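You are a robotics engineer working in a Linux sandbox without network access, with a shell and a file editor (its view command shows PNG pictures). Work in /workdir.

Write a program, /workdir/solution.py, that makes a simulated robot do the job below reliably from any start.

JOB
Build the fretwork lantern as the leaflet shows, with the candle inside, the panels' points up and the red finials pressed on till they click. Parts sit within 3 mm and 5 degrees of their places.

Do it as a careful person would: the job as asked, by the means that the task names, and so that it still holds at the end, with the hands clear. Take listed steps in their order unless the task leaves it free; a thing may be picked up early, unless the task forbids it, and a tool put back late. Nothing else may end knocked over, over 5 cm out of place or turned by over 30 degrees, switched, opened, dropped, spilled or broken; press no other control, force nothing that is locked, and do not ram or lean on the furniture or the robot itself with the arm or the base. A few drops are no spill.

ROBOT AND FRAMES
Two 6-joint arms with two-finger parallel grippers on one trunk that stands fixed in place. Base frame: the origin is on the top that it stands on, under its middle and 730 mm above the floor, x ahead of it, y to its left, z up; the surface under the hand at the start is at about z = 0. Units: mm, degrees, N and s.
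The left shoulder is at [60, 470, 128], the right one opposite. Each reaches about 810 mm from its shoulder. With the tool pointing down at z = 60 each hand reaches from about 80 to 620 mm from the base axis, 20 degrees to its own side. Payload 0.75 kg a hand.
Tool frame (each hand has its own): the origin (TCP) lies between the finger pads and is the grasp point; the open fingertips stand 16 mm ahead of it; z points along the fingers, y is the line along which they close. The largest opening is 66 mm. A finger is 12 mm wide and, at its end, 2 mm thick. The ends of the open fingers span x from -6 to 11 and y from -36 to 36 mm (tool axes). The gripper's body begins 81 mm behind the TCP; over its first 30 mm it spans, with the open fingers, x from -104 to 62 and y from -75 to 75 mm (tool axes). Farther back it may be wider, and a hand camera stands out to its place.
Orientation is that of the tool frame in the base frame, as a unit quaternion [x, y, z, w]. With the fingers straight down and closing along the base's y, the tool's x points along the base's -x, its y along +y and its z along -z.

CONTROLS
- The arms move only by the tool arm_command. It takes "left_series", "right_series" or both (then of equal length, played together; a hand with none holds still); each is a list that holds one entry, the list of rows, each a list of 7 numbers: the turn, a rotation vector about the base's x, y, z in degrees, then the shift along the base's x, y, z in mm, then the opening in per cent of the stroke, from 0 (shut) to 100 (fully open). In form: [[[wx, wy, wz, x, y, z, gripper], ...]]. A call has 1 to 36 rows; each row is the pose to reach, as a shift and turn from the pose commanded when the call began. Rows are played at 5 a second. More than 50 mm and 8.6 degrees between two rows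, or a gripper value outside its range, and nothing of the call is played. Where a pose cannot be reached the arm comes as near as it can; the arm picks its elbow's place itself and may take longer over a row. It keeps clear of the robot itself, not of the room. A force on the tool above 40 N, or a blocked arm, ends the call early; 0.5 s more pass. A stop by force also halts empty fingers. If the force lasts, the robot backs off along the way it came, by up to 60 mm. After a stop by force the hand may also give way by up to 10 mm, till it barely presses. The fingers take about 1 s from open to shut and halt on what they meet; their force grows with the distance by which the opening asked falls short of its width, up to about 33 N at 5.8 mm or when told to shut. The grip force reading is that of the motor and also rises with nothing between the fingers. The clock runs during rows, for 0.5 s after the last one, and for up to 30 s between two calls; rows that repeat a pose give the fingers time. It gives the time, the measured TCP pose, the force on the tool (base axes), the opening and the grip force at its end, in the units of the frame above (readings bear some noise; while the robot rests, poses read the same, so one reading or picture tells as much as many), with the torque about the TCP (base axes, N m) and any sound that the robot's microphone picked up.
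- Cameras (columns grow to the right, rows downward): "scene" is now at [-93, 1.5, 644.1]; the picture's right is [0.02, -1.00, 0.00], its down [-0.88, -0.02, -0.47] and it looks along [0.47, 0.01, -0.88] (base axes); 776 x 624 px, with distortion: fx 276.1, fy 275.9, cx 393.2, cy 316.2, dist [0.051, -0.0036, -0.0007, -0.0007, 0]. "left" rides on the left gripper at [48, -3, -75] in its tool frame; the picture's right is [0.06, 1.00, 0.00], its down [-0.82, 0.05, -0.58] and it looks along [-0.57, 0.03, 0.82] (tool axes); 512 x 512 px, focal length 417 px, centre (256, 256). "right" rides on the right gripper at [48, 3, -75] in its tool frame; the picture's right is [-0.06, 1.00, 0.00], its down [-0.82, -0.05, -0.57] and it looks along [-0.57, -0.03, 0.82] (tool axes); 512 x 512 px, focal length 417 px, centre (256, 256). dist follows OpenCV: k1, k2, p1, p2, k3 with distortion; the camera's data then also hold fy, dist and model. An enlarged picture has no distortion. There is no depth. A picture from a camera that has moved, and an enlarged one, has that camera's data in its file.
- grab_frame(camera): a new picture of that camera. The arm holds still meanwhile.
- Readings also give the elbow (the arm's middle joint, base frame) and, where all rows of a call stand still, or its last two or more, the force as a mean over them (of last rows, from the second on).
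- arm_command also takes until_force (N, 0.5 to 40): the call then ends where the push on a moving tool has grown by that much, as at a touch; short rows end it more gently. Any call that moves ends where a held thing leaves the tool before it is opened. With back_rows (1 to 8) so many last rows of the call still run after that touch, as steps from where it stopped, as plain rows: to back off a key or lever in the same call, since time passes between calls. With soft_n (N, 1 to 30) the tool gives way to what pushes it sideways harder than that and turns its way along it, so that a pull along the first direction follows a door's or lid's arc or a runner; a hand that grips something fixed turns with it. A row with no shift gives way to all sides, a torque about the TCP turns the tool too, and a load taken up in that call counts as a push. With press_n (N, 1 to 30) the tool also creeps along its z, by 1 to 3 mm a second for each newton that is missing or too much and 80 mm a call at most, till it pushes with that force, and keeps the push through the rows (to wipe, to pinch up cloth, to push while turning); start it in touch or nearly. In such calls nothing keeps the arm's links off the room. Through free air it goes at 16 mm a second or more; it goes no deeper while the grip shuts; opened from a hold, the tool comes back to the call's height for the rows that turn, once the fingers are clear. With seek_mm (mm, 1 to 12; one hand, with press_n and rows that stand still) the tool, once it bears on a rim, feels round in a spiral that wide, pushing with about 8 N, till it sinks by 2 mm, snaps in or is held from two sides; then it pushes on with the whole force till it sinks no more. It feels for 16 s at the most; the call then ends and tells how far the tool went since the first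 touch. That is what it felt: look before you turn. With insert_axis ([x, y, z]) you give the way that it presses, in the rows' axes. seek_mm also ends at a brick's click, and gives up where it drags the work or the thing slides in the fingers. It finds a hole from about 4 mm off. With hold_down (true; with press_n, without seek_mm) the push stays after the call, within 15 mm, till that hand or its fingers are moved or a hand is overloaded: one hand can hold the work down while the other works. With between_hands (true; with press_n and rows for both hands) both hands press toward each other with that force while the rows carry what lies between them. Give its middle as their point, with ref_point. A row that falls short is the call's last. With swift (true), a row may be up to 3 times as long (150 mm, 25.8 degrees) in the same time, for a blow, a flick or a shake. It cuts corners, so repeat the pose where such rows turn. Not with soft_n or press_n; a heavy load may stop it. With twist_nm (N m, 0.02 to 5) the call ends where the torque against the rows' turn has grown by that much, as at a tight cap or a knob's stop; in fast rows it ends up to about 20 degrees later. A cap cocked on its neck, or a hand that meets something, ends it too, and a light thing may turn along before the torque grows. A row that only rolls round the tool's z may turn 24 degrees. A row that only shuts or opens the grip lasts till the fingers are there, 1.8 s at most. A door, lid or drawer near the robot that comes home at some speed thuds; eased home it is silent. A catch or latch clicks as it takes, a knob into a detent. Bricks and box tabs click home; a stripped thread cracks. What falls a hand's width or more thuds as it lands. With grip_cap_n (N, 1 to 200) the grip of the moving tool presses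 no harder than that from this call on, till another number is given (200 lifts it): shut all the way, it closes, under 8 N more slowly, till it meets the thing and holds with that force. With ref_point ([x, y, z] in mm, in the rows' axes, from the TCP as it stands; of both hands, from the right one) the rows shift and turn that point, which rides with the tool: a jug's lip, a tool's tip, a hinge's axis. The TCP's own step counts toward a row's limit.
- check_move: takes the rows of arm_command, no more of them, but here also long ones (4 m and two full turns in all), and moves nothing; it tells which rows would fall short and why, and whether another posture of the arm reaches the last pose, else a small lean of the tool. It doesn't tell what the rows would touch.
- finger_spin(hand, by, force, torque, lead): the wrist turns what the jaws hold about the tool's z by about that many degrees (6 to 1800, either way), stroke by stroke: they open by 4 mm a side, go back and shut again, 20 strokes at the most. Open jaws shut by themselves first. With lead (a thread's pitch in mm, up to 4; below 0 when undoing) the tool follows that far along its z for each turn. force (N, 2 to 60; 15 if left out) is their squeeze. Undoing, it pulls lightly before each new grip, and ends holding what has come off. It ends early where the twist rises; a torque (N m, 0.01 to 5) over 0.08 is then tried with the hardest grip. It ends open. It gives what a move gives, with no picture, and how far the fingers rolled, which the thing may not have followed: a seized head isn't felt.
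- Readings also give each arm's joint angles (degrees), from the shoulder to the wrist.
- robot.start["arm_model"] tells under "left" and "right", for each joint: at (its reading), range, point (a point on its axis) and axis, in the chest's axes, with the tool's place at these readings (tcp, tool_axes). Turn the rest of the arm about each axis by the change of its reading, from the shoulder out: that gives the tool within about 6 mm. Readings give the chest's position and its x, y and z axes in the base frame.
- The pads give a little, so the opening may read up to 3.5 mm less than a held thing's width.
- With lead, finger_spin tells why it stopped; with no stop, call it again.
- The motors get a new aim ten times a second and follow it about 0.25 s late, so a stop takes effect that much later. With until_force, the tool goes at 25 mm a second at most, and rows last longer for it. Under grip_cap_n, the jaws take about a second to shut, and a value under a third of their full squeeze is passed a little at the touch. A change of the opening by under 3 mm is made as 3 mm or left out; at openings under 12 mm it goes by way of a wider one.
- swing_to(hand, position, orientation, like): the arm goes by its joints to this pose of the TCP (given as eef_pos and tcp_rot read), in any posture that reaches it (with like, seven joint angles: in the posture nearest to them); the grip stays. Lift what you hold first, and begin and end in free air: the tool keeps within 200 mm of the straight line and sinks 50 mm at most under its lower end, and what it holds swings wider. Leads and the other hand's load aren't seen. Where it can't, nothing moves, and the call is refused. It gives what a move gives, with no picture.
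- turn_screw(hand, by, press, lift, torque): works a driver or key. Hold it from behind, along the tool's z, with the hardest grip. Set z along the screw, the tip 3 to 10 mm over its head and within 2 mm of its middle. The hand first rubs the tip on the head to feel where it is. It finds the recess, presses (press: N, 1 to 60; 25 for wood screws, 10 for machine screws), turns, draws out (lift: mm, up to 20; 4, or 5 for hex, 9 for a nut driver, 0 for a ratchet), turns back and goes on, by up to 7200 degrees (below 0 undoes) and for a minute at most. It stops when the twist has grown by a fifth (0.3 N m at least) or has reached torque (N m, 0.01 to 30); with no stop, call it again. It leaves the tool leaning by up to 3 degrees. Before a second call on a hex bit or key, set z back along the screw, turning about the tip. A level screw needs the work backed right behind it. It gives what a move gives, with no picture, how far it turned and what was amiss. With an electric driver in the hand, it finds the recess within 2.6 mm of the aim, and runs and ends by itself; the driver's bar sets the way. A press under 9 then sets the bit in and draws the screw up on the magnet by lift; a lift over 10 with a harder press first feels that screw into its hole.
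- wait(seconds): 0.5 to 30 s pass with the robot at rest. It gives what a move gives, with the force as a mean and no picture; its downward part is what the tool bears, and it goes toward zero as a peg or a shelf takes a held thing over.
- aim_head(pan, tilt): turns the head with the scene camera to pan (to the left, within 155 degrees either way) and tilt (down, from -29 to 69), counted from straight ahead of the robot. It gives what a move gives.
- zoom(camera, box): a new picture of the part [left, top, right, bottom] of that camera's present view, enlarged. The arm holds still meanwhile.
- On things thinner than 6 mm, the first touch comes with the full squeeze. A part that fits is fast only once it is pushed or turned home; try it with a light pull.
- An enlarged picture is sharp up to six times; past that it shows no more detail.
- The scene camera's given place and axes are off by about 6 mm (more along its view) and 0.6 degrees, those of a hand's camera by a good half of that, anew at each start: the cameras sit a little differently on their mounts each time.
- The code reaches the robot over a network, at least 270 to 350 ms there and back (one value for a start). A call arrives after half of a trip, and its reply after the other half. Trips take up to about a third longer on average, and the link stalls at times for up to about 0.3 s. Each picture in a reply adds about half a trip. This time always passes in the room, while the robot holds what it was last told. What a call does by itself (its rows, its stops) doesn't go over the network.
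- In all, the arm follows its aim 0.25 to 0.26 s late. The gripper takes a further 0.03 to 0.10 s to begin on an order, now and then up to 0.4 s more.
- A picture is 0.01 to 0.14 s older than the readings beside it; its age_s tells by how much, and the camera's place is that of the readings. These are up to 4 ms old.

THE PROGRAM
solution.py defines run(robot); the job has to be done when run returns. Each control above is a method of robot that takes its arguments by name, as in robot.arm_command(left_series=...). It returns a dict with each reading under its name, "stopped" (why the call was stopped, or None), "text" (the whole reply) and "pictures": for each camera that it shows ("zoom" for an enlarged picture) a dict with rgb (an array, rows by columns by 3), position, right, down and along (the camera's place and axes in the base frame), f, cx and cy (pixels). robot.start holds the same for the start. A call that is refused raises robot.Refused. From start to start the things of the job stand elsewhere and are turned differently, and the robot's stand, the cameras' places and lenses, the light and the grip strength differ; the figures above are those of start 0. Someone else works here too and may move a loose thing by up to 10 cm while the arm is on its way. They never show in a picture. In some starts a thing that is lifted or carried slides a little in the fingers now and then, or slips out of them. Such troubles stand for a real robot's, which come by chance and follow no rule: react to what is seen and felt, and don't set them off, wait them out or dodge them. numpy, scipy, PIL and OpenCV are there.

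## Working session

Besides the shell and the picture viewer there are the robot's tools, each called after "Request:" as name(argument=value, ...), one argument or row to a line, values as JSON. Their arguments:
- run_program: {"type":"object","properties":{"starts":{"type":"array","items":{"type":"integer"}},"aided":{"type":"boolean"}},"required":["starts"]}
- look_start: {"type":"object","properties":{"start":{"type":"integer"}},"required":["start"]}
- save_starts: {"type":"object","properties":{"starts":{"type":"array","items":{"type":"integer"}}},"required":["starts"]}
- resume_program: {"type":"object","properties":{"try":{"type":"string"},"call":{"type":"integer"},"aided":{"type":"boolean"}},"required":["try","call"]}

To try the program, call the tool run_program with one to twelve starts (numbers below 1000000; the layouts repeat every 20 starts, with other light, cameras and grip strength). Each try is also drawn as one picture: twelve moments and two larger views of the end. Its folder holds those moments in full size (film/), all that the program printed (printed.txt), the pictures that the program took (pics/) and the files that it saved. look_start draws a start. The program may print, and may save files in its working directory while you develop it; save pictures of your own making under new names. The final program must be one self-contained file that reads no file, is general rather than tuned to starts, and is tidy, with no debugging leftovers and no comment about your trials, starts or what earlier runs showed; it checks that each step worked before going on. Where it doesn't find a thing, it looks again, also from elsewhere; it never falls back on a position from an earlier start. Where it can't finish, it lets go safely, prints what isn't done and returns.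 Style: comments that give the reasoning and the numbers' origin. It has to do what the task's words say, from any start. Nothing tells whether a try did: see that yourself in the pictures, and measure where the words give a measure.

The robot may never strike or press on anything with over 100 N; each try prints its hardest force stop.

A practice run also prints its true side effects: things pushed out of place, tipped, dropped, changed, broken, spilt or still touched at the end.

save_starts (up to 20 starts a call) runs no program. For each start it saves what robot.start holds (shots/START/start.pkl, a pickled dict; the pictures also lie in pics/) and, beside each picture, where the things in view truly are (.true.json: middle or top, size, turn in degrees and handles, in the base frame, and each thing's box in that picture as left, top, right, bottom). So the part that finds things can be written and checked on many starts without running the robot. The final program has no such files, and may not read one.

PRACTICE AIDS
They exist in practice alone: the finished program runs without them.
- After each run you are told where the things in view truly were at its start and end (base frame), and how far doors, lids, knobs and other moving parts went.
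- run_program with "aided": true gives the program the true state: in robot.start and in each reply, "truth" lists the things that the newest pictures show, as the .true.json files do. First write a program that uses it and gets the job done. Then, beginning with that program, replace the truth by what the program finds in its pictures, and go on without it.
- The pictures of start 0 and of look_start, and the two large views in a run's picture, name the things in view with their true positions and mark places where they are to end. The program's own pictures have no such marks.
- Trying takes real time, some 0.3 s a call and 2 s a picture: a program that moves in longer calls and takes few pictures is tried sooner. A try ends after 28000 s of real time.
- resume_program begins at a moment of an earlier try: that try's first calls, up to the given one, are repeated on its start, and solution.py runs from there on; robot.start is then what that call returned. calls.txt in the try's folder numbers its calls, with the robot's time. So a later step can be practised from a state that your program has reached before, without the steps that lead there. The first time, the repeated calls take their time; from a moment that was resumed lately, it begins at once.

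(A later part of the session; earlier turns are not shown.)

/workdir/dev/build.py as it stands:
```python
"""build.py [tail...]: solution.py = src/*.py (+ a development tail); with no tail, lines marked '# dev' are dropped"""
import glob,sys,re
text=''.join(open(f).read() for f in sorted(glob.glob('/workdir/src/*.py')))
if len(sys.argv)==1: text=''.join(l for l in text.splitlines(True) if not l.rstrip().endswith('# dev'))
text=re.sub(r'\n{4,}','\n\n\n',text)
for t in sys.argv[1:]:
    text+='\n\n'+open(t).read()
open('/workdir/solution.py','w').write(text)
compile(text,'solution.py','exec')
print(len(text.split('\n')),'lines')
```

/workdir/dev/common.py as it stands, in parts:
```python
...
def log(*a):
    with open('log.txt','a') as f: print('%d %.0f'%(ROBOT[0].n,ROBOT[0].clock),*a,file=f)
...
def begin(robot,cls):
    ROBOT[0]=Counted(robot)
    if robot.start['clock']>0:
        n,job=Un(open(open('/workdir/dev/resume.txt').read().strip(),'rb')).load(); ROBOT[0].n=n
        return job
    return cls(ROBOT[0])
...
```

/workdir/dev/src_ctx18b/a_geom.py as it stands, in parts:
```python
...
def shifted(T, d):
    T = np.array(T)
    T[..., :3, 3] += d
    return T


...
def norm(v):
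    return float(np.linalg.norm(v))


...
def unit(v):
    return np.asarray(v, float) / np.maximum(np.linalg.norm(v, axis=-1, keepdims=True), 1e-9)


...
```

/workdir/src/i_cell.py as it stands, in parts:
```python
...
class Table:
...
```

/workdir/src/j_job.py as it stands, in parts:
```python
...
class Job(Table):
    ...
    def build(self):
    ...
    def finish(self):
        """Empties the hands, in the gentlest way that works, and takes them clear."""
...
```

Request:
run_program(
  starts=[5003,143,63,6003],
)

```text
start 5003: the program ran to its end; ended at 1238 s after 573 calls; force stops 0; side effects: none; picture: runs/078_start5003/film.png
truly, at the start (base frame, mm): lantern foot middle [228.0, 40.0, 11.0], turned -85.0 degrees; grooved post middle [173.0, 336.0, 75.0], turned 0.0 degrees; fretwork panel middle [303.0, 322.0, 56.0], turned 0.0 degrees; grooved post middle [173.0, 282.0, 75.0], turned 90.0 degrees; fretwork panel middle [303.0, 268.0, 56.0], turned 0.0 degrees; grooved post middle [173.0, 228.0, 75.0], turned -90.0 degrees; fretwork panel middle [303.0, 218.0, 56.0], turned 0.0 degrees; grooved post middle [173.0, 174.0, 75.0], turned 0.0 degrees; fretwork panel middle [303.0, 168.0, 56.0], turned 0.0 degrees; brass candle cup middle [177.0, -354.0, 7.0], turned -34.0 degrees; votive candle middle [339.0, -47.0, 20.0], turned 141.0 degrees; lantern roof middle [348.0, -155.0, 17.0], turned -90.0 degrees; brass cowl middle [20.0, -289.0, 20.0], turned 144.0 degrees; wooden finial middle [98.0, -332.0, 12.0], turned -17.0 degrees; wooden finial middle [27.0, -76.0, 12.0], turned -121.0 degrees; wooden finial middle [82.0, -84.0, 12.0], turned 78.0 degrees
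truly, at the end (base frame, mm): lantern foot middle [238.0, 41.0, 11.0], turned -109.0 degrees; grooved post middle [180.0, 12.0, 77.0], turned 161.0 degrees; fretwork panel middle [281.0, 25.0, 74.0], turned -109.0 degrees; grooved post middle [210.0, 99.0, 77.0], turned 71.0 degrees; fretwork panel middle [254.0, 84.0, 74.0], turned -20.0 degrees; grooved post middle [266.0, -18.0, 77.0], turned -109.0 degrees; fretwork panel middle [194.0, 56.0, 74.0], turned -109.0 degrees; grooved post middle [297.0, 69.0, 77.0], turned -19.0 degrees; fretwork panel middle [224.0, -3.0, 74.0], turned -20.0 degrees; brass candle cup middle [239.0, 41.0, 24.0], turned -87.0 degrees; votive candle middle [239.0, 40.0, 40.0], turned 136.0 degrees; lantern roof middle [239.0, 41.0, 132.0], turned -109.0 degrees; brass cowl middle [239.0, 41.0, 150.0], turned 94.0 degrees; wooden finial middle [297.0, 69.0, 149.0], turned -143.0 degrees; wooden finial middle [180.0, 12.0, 149.0], turned -157.0 degrees; wooden finial middle [210.0, 99.0, 149.0], turned 43.0 degrees
The lantern is built.

start 143: the program ran to its end; ended at 1340 s after 610 calls; force stops 0; side effects: none; picture: runs/078_start143/film.png
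truly, at the start (base frame, mm): lantern foot middle [228.0, 40.0, 11.0], turned -85.0 degrees; grooved post middle [173.0, 336.0, 75.0], turned 0.0 degrees; fretwork panel middle [303.0, 322.0, 56.0], turned 0.0 degrees; grooved post middle [173.0, 282.0, 75.0], turned 90.0 degrees; fretwork panel middle [303.0, 268.0, 56.0], turned 0.0 degrees; grooved post middle [173.0, 228.0, 75.0], turned -90.0 degrees; fretwork panel middle [303.0, 218.0, 56.0], turned 0.0 degrees; grooved post middle [173.0, 174.0, 75.0], turned 0.0 degrees; fretwork panel middle [303.0, 168.0, 56.0], turned 0.0 degrees; brass candle cup middle [177.0, -354.0, 7.0], turned -34.0 degrees; votive candle middle [339.0, -47.0, 20.0], turned 141.0 degrees; lantern roof middle [348.0, -155.0, 17.0], turned -90.0 degrees; brass cowl middle [20.0, -289.0, 20.0], turned 144.0 degrees; wooden finial middle [98.0, -332.0, 12.0], turned -17.0 degrees; wooden finial middle [27.0, -76.0, 12.0], turned -121.0 degrees; wooden finial middle [82.0, -84.0, 12.0], turned 78.0 degrees
truly, at the end (base frame, mm): lantern foot middle [243.0, 36.0, 11.0], turned -110.0 degrees; grooved post middle [184.0, 8.0, 77.0], turned 160.0 degrees; fretwork panel middle [286.0, 21.0, 74.0], turned 71.0 degrees; grooved post middle [215.0, 95.0, 77.0], turned 70.0 degrees; fretwork panel middle [258.0, 80.0, 74.0], turned -20.0 degrees; grooved post middle [270.0, -23.0, 77.0], turned -110.0 degrees; fretwork panel middle [200.0, 52.0, 74.0], turned -110.0 degrees; grooved post middle [301.0, 64.0, 77.0], turned -20.0 degrees; fretwork panel middle [227.0, -8.0, 74.0], turned 160.0 degrees; brass candle cup middle [243.0, 36.0, 24.0], turned -84.0 degrees; votive candle middle [244.0, 36.0, 40.0], turned 135.0 degrees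; lantern roof middle [242.0, 36.0, 132.0], turned -110.0 degrees; brass cowl middle [242.0, 36.0, 150.0], turned 94.0 degrees; wooden finial middle [301.0, 64.0, 149.0], turned -142.0 degrees; wooden finial middle [184.0, 8.0, 149.0], turned 175.0 degrees; wooden finial middle [215.0, 95.0, 149.0], turned 42.0 degrees
Trouble: the foot isn't where it was.
The lantern is built.

start 63: the program ran to its end; ended at 1281 s after 545 calls; force stops 0; side effects: none; picture: runs/078_start63/film.png
truly, at the start (base frame, mm): lantern foot middle [228.0, 40.0, 11.0], turned -85.0 degrees; grooved post middle [173.0, 336.0, 75.0], turned 0.0 degrees; fretwork panel middle [303.0, 322.0, 56.0], turned 0.0 degrees; grooved post middle [173.0, 282.0, 75.0], turned 90.0 degrees; fretwork panel middle [303.0, 268.0, 56.0], turned 0.0 degrees; grooved post middle [173.0, 228.0, 75.0], turned -90.0 degrees; fretwork panel middle [303.0, 218.0, 56.0], turned 0.0 degrees; grooved post middle [173.0, 174.0, 75.0], turned 0.0 degrees; fretwork panel middle [303.0, 168.0, 56.0], turned 0.0 degrees; brass candle cup middle [177.0, -354.0, 7.0], turned -34.0 degrees; votive candle middle [339.0, -47.0, 20.0], turned 141.0 degrees; lantern roof middle [348.0, -155.0, 17.0], turned -90.0 degrees; brass cowl middle [20.0, -289.0, 20.0], turned 144.0 degrees; wooden finial middle [98.0, -332.0, 12.0], turned -17.0 degrees; wooden finial middle [27.0, -76.0, 12.0], turned -121.0 degrees; wooden finial middle [82.0, -84.0, 12.0], turned 78.0 degrees
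truly, at the end (base frame, mm): lantern foot middle [241.0, 43.0, 11.0], turned -109.0 degrees; grooved post middle [182.0, 15.0, 77.0], turned 161.0 degrees; fretwork panel middle [284.0, 28.0, 74.0], turned -109.0 degrees; grooved post middle [213.0, 102.0, 77.0], turned 71.0 degrees; fretwork panel middle [256.0, 87.0, 74.0], turned -20.0 degrees; grooved post middle [269.0, -16.0, 77.0], turned -109.0 degrees; fretwork panel middle [197.0, 59.0, 74.0], turned -109.0 degrees; grooved post middle [299.0, 71.0, 77.0], turned -19.0 degrees; fretwork panel middle [226.0, 0.0, 74.0], turned 160.0 degrees; brass candle cup middle [241.0, 43.0, 24.0], turned -40.0 degrees; votive candle middle [241.0, 43.0, 40.0], turned 121.0 degrees; lantern roof middle [240.0, 42.0, 132.0], turned -110.0 degrees; brass cowl middle [239.0, 42.0, 150.0], turned 94.0 degrees; wooden finial middle [299.0, 71.0, 149.0], turned -144.0 degrees; wooden finial middle [182.0, 15.0, 149.0], turned 175.0 degrees; wooden finial middle [213.0, 102.0, 149.0], turned 43.0 degrees
The lantern is built.

start 6003: the program ran to its end; ended at 1275 s after 586 calls; force stops 0; side effects: none; picture: runs/078_start6003/film.png
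truly, at the start (base frame, mm): lantern foot middle [228.0, 40.0, 11.0], turned -85.0 degrees; grooved post middle [173.0, 336.0, 75.0], turned 0.0 degrees; fretwork panel middle [303.0, 322.0, 56.0], turned 0.0 degrees; grooved post middle [173.0, 282.0, 75.0], turned 90.0 degrees; fretwork panel middle [303.0, 268.0, 56.0], turned 0.0 degrees; grooved post middle [173.0, 228.0, 75.0], turned -90.0 degrees; fretwork panel middle [303.0, 218.0, 56.0], turned 0.0 degrees; grooved post middle [173.0, 174.0, 75.0], turned 0.0 degrees; fretwork panel middle [303.0, 168.0, 56.0], turned 0.0 degrees; brass candle cup middle [177.0, -354.0, 7.0], turned -34.0 degrees; votive candle middle [339.0, -47.0, 20.0], turned 141.0 degrees; lantern roof middle [348.0, -155.0, 17.0], turned -90.0 degrees; brass cowl middle [20.0, -289.0, 20.0], turned 144.0 degrees; wooden finial middle [98.0, -332.0, 12.0], turned -17.0 degrees; wooden finial middle [27.0, -76.0, 12.0], turned -121.0 degrees; wooden finial middle [82.0, -84.0, 12.0], turned 78.0 degrees
truly, at the end (base frame, mm): lantern foot middle [241.0, 39.0, 11.0], turned -110.0 degrees; grooved post middle [182.0, 11.0, 77.0], turned 160.0 degrees; fretwork panel middle [285.0, 24.0, 74.0], turned 70.0 degrees; grooved post middle [213.0, 98.0, 77.0], turned 71.0 degrees; fretwork panel middle [256.0, 82.0, 74.0], turned -19.0 degrees; grooved post middle [269.0, -20.0, 77.0], turned -110.0 degrees; fretwork panel middle [198.0, 54.0, 74.0], turned -109.0 degrees; grooved post middle [300.0, 67.0, 77.0], turned -19.0 degrees; fretwork panel middle [226.0, -4.0, 74.0], turned 161.0 degrees; brass candle cup middle [241.0, 40.0, 24.0], turned -84.0 degrees; votive candle middle [241.0, 41.0, 40.0], turned 121.0 degrees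; lantern roof middle [241.0, 40.0, 132.0], turned -109.0 degrees; brass cowl middle [240.0, 40.0, 150.0], turned 94.0 degrees; wooden finial middle [300.0, 67.0, 149.0], turned -141.0 degrees; wooden finial middle [182.0, 11.0, 149.0], turned 175.0 degrees; wooden finial middle [213.0, 98.0, 149.0], turned 42.0 degrees
The lantern is built.
```

```bash
cd /workdir; for d in runs/078_*; do echo == $d; grep -E -A3 "SHORT|out of reach" $d/log.txt | cut -c1-220; grep -E "finial direct" $d/log.txt | tail -1| cut -c1-160; done
```

```text
== runs/078_start143
551 1207 finial direct right 6.7 lean 51 [25.8, -74.0, -0.3, -0.3, 0.1, 165.0] [183.3, 9.5, 138.8, 0.0, 0.0, 99.9]
== runs/078_start5003
515 1111 finial direct right 6.7 lean 51 [24.8, -74.7, -0.3, -0.3, 0.0, 165.0] [177.6, 13.2, 138.8, 0.0, 0.0, 100.0]
== runs/078_start6003
527 1145 finial direct right 6.7 lean 51 [25.2, -75.1, -0.3, -0.3, 0.0, 165.0] [181.4, 11.8, 138.8, 0.0, 0.0, 100.1]
== runs/078_start63
490 1150 finial direct right 6.7 lean 51 [24.8, -75.3, -0.3, -0.3, 0.0, 165.0] [180.0, 15.0, 138.8, 0.0, 0.0, 100.6]
```

```bash
cd /workdir && grep -n "checkpoint install1[345]" runs/078_start5003/log.txt runs/078_start143/log.txt; sed -n '/^515 /,/^530 /p' runs/078_start5003/log.txt | cut -c1-200 | head -20; cat > dev/t_short.py <<'E'
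_approach=Table.approach
def _ap(arm,kind,T):
    if norm(T[:2,3])<100: T=shifted(T,-4.0*unit(T[:3,3]*(1,1,0))); log('BIASED')
    _approach(arm,kind,T)
Table.approach=staticmethod(_ap)
def run(robot):
    job=begin(robot,Job)
    try: job.build()
    finally: job.finish()
E
python3 dev/build.py dev/common.py dev/t_short.py; echo /workdir/runs/078_start5003/cp_install14.pkl > dev/resume.txt
```

```text
runs/078_start5003/log.txt:321:482 1034 checkpoint install13
runs/078_start5003/log.txt:341:515 1111 checkpoint install14
runs/078_start5003/log.txt:359:547 1184 checkpoint install15
runs/078_start143/log.txt:332:516 1127 checkpoint install13
runs/078_start143/log.txt:356:551 1207 checkpoint install14
runs/078_start143/log.txt:379:587 1292 checkpoint install15
515 1111 checkpoint install14
515 1111 finial direct right 6.7 lean 51 [24.8, -74.7, -0.3, -0.3, 0.0, 165.0] [177.6, 13.2, 138.8, 0.0, 0.0, 100.0]
519 1125    seen 1.0 [-1.82  1.03 -0.59  0.02  0.01  0.  ]
521 1130       settle [-0.59  0.56  0.49] [ 0.09 -0.   -0.18] [ 0.1  -0.11  0.08  0.22 -0.17  0.03]
524 1134    hold [ 1.46  0.2  -0.79 -0.68  0.16  0.56] 21.6
527 1140       guides [-0.44  0.41]
527 1140    aim 0 miss [-0.5  -2.94  6.82] turn [-1.03 -0.09  0.49] reg [0.11 0.12 0.25]
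528 1144       settle [-1.76  0.37  1.82] [0.03 0.51 0.12] [ 0.05 -0.03 -0.19  0.17  0.44  0.34]
529 1146       settle [-0.08 -1.27 -0.55] [-0.41 -0.09  0.04] [ 0.01 -0.09  0.   -0.63  0.14  0.54]
533 1150       guides [-0.42  0.41]
533 1150    try 1 miss [-0.75 -0.07 -2.72] -2.7 turn [-0.57 -0.76 -0.17] F [0.4, 1.2, -0.3] reg [ 0.15 -0.15 -0.01]
534 1154    lower 0 3.0 [-0.64  0.78  1.41  0.77  0.   -0.01] [1.1, -0.3, 2.3]
538 1158    left at 0.97 212 [-0.17 -0.26  1.29  0.65 -0.16  0.  ] 2
540 1170       settle [-0.04 -1.22 -1.01] [0.06 0.24 0.04] [-0.14 -0.31  0.75  0.23 -0.38 -0.24]
541 1172       settle [0.7  0.53 2.22] [ 0.44  0.1  -0.43] [-0.16 -0.22 -0.04  0.23 -0.18  0.26]
542 1174       settle [ 0.75 -0.36  1.18] [ 0.2  -0.02  0.01] [-0.11 -0.2   0.11  0.03 -0.08 -0.14]
545 1180    ! arm_command None ['heard: snap']
545 1180    press right 9 [ 1.03 -1.6  -2.17] [-0.64 -0.59 -0.01] [-1.3, -1.6, 10.2]
547 1184 checkpoint install15
547 1184 cowl direct right 3.3 lean 38 [16.0, -287.8, -0.3, 0.1, 0.0, 15.0] [236.7, 40.6, 130.0, 0.0, 0.0, -35.1]
2723 lines
```

Request:
resume_program(
  try="078_start5003",
  call=515,
)

```text
start 5003: the program ran to its end; ended at 1274 s after 77 calls; force stops 0; side effects: none; picture: runs/079_start5003/film.png
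truly, at the start (base frame, mm): lantern foot middle [228.0, 40.0, 11.0], turned -85.0 degrees; grooved post middle [173.0, 336.0, 75.0], turned 0.0 degrees; fretwork panel middle [303.0, 322.0, 56.0], turned 0.0 degrees; grooved post middle [173.0, 282.0, 75.0], turned 90.0 degrees; fretwork panel middle [303.0, 268.0, 56.0], turned 0.0 degrees; grooved post middle [173.0, 228.0, 75.0], turned -90.0 degrees; fretwork panel middle [303.0, 218.0, 56.0], turned 0.0 degrees; grooved post middle [173.0, 174.0, 75.0], turned 0.0 degrees; fretwork panel middle [303.0, 168.0, 56.0], turned 0.0 degrees; brass candle cup middle [177.0, -354.0, 7.0], turned -34.0 degrees; votive candle middle [339.0, -47.0, 20.0], turned 141.0 degrees; lantern roof middle [348.0, -155.0, 17.0], turned -90.0 degrees; brass cowl middle [20.0, -289.0, 20.0], turned 144.0 degrees; wooden finial middle [98.0, -332.0, 12.0], turned -17.0 degrees; wooden finial middle [27.0, -76.0, 12.0], turned -121.0 degrees; wooden finial middle [82.0, -84.0, 12.0], turned 78.0 degrees
truly, at the end (base frame, mm): lantern foot middle [238.0, 41.0, 11.0], turned -109.0 degrees; grooved post middle [180.0, 12.0, 77.0], turned 161.0 degrees; grooved post middle [210.0, 99.0, 77.0], turned 71.0 degrees; fretwork panel middle [254.0, 84.0, 74.0], turned -20.0 degrees; grooved post middle [267.0, -18.0, 77.0], turned -109.0 degrees; fretwork panel middle [194.0, 56.0, 74.0], turned -109.0 degrees; fretwork panel middle [223.0, -3.0, 74.0], turned -19.0 degrees; lantern roof middle [238.0, 40.0, 132.0], turned -109.0 degrees; brass cowl middle [238.0, 40.0, 150.0], turned 94.0 degrees; wooden finial middle [297.0, 69.0, 149.0], turned -143.0 degrees; wooden finial middle [180.0, 12.0, 149.0], turned -167.0 degrees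; wooden finial middle [210.0, 99.0, 149.0], turned 43.0 degrees; wooden finial middle [267.0, -18.0, 149.0], turned -27.0 degrees
Trouble: the right arm was kept short of its aim.
The lantern is built.
```

```bash
cd /workdir && head -32 runs/079_start5003/log.txt | cut -c1-220
```

```text
515 0 finial direct right 6.7 lean 51 [24.8, -74.7, -0.3, -0.3, 0.0, 165.0] [177.6, 13.2, 138.8, 0.0, 0.0, 100.0]
519 1125    seen 1.0 [-1.69  1.3  -0.54 -0.04 -0.04  0.  ]
519 1125 BIASED
521 1130    ! arm_command None ["right hand out of reach, approached as far as the arm can: row 5 (row 5: the arm would meet the robot's body; short by 7.0 mm and 0.0 degrees)"]
521 1130    SHORT [-1.1  -1.41 -6.79]
521 1130 TROUBLE the right arm was kept short of its aim
537 1151    lantern 0.89 860 [ 0.16  0.06 -0.31 -0.   -0.13  0.1 ]
537 1151 finial direct right 7.7 lean 56 [23.1, -73.4, -0.8, -0.3, 0.1, 165.0] [177.6, 13.2, 138.8, 0.0, 0.0, 115.0]
540 1165    seen 0.94 [-1.14  0.26 -0.35 -0.29 -0.64  0.  ]
540 1165 BIASED
542 1170       settle [ 2.22 -0.18  0.75] [ 0.02 -0.15  0.  ] [-0.28 -0.13 -0.11 -0.36  0.14  0.13]
543 1171    ! arm_command None ["right hand out of reach, approached as far as the arm can: row 1 (row 1: the arm would meet the robot's body; short by 5.0 mm and 0.0 degrees)"]
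543 1171    SHORT [ 0.74 -0.2  -2.06]
546 1175    hold [ 1.24  0.17 -1.88 -0.53 -0.6   0.62] 21.6
550 1182       reconciled [ 0.58 -1.29  0.41] 0.85 1.0
550 1182       guides [-0.19  0.66]
550 1182    aim 0 miss [-2.07 -1.56  7.96] turn [0.01 0.28 0.2 ] reg [-0.48  1.47 -0.2 ]
551 1186       settle [ 0.01 -0.66 -0.86] [-0.13  0.    0.07] [-0.05  0.02  0.09 -0.08  0.07 -0.03]
552 1188       settle [ 0.27 -0.28  0.08] [-0.17 -0.07  0.12] [-0.04  0.02 -0.16 -0.38  0.17  0.27]
556 1194       reconciled [ 0.36 -2.1   0.43] 0.92 1.0
556 1194       guides [0.11 0.74]
556 1194    try 1 miss [-0.32  1.   -4.77] -4.8 turn [-0.23  0.06  0.03] F [-0.3, 0.0, -0.5] reg [-0.42  1.38 -0.09]
557 1198    lower 0 3.0 [-0.07  0.81  0.4   0.34  0.26  0.01] [-0.3, -0.5, 3.1]
561 1202    left at 0.99 211 [-1.08  0.43  1.19  0.72 -0.55  0.  ] 2
563 1213       settle [ 0.46  1.35 -2.08] [-0.35  0.02 -0.09] [ 0.03  0.67 -0.74 -0.07  0.38  0.18]
564 1215       settle [-0.06  0.52 -5.15] [-0.5   0.07 -0.26] [ 0.05  0.48  0.19 -0.07 -0.22  0.28]
565 1217       settle [-0.02 -0.22 -0.32] [0.04 0.24 0.13] [-0.1  -0.01  0.11  0.23 -0.02 -0.22]
567 1221    press right 9 [ 1.41 -3.19 -1.68] [-0.64 -0.49 -0.18] [0.5, 2.2, 12.1]
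568 1224    ! arm_command None ['heard: snap']
568 1224    press right 12 [ 0.68 -4.52 -2.4 ] [-0.97 -0.69  0.18] [-1.1, -0.2, 14.6]
570 1228 checkpoint install15
570 1228 cowl direct right 3.3 lean 38 [16.0, -287.8, -0.3, 0.1, 0.0, 15.0] [236.7, 40.7, 130.0, 0.0, 0.0, -35.2]
```

```bash
cd /workdir && python3 dev/build.py && python3 dev/lint.py -a; md5sum solution.py; diff dev/final_ctx18b.py solution.py; cp solution.py dev/final_ctx19.py; cp -r src dev/src_ctx19; grep -n "# dev\|log(\|open(\|pickle" solution.py
```

```text
2605 lines
attribute? 137 hull.equations
attribute? 138 hull.simplices
attribute? 2577 contextlib.suppress
attribute? 137 hull.equations
unused: []
long: []
e95df44e37a57c0b510559c4c8f3a518  solution.py
679a680,683
> class Shortfall(Trouble):
>     """A move that the robot has cut short, to keep clear of its own body."""
> 
> 
866c870,873
<             if self.reply["stopped"] or "out of reach" in self.reply["text"]:
---
>             if self.reply["stopped"]:
>                 self.lose_aim()
>                 raise Trouble(f"the {self.name} arm was stopped: {self.reply['stopped']}")
>             if "out of reach" in self.reply["text"]:
868c875
<                 raise Trouble(f"the {self.name} arm was stopped: {self.reply['stopped'] or 'out of reach'}")
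---
>                 raise Shortfall(f"the {self.name} arm was kept short of its aim")
1824a1832,1845
>     @staticmethod
>     def approach(arm, kind, T):
>         """Brings the open fingers round a part. Beside the mast the robot may stop them a little short, which does
>         no harm within limits: they have 7 mm to spare on either side, and their pads are 11 mm wide."""
>         arm.slide(shifted(T, -25 * T[:3, 2]), pace=8)
>         try:
>             arm.slide(T, pace=6)
>             if norm(difference(arm.tool, T)[:3]) > 8:
>                 raise Trouble(f"the fingers can't get round the {kind.name}")
>             arm.settle(T, PAD, within=1.0, tries=4)
>         except Shortfall:
>             if (np.abs(apply(inv(T) @ arm.tool, PAD) - PAD) > (2.5, 5.0, 2.5)).any():
>                 raise
> 
1838,1842c1859
<         arm.slide(shifted(T, -25 * T[:3, 2]), pace=8)
<         arm.slide(T, pace=6)
<         if norm(difference(arm.tool, T)[:3]) > 8:
<             raise Trouble(f"the fingers can't get round the {kind.name}")
<         arm.settle(T, PAD, within=1.0, tries=4)
---
>         self.approach(arm, kind, T)
1115:        red, green, blue = cv2.split(np.log((view.smooth + 8) / (table_colour(view) + 8)).astype(np.float32))
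1747:            looks = np.dstack([np.log(colours.sum(axis=2) + 10), 3 * warmth(colours)])
```

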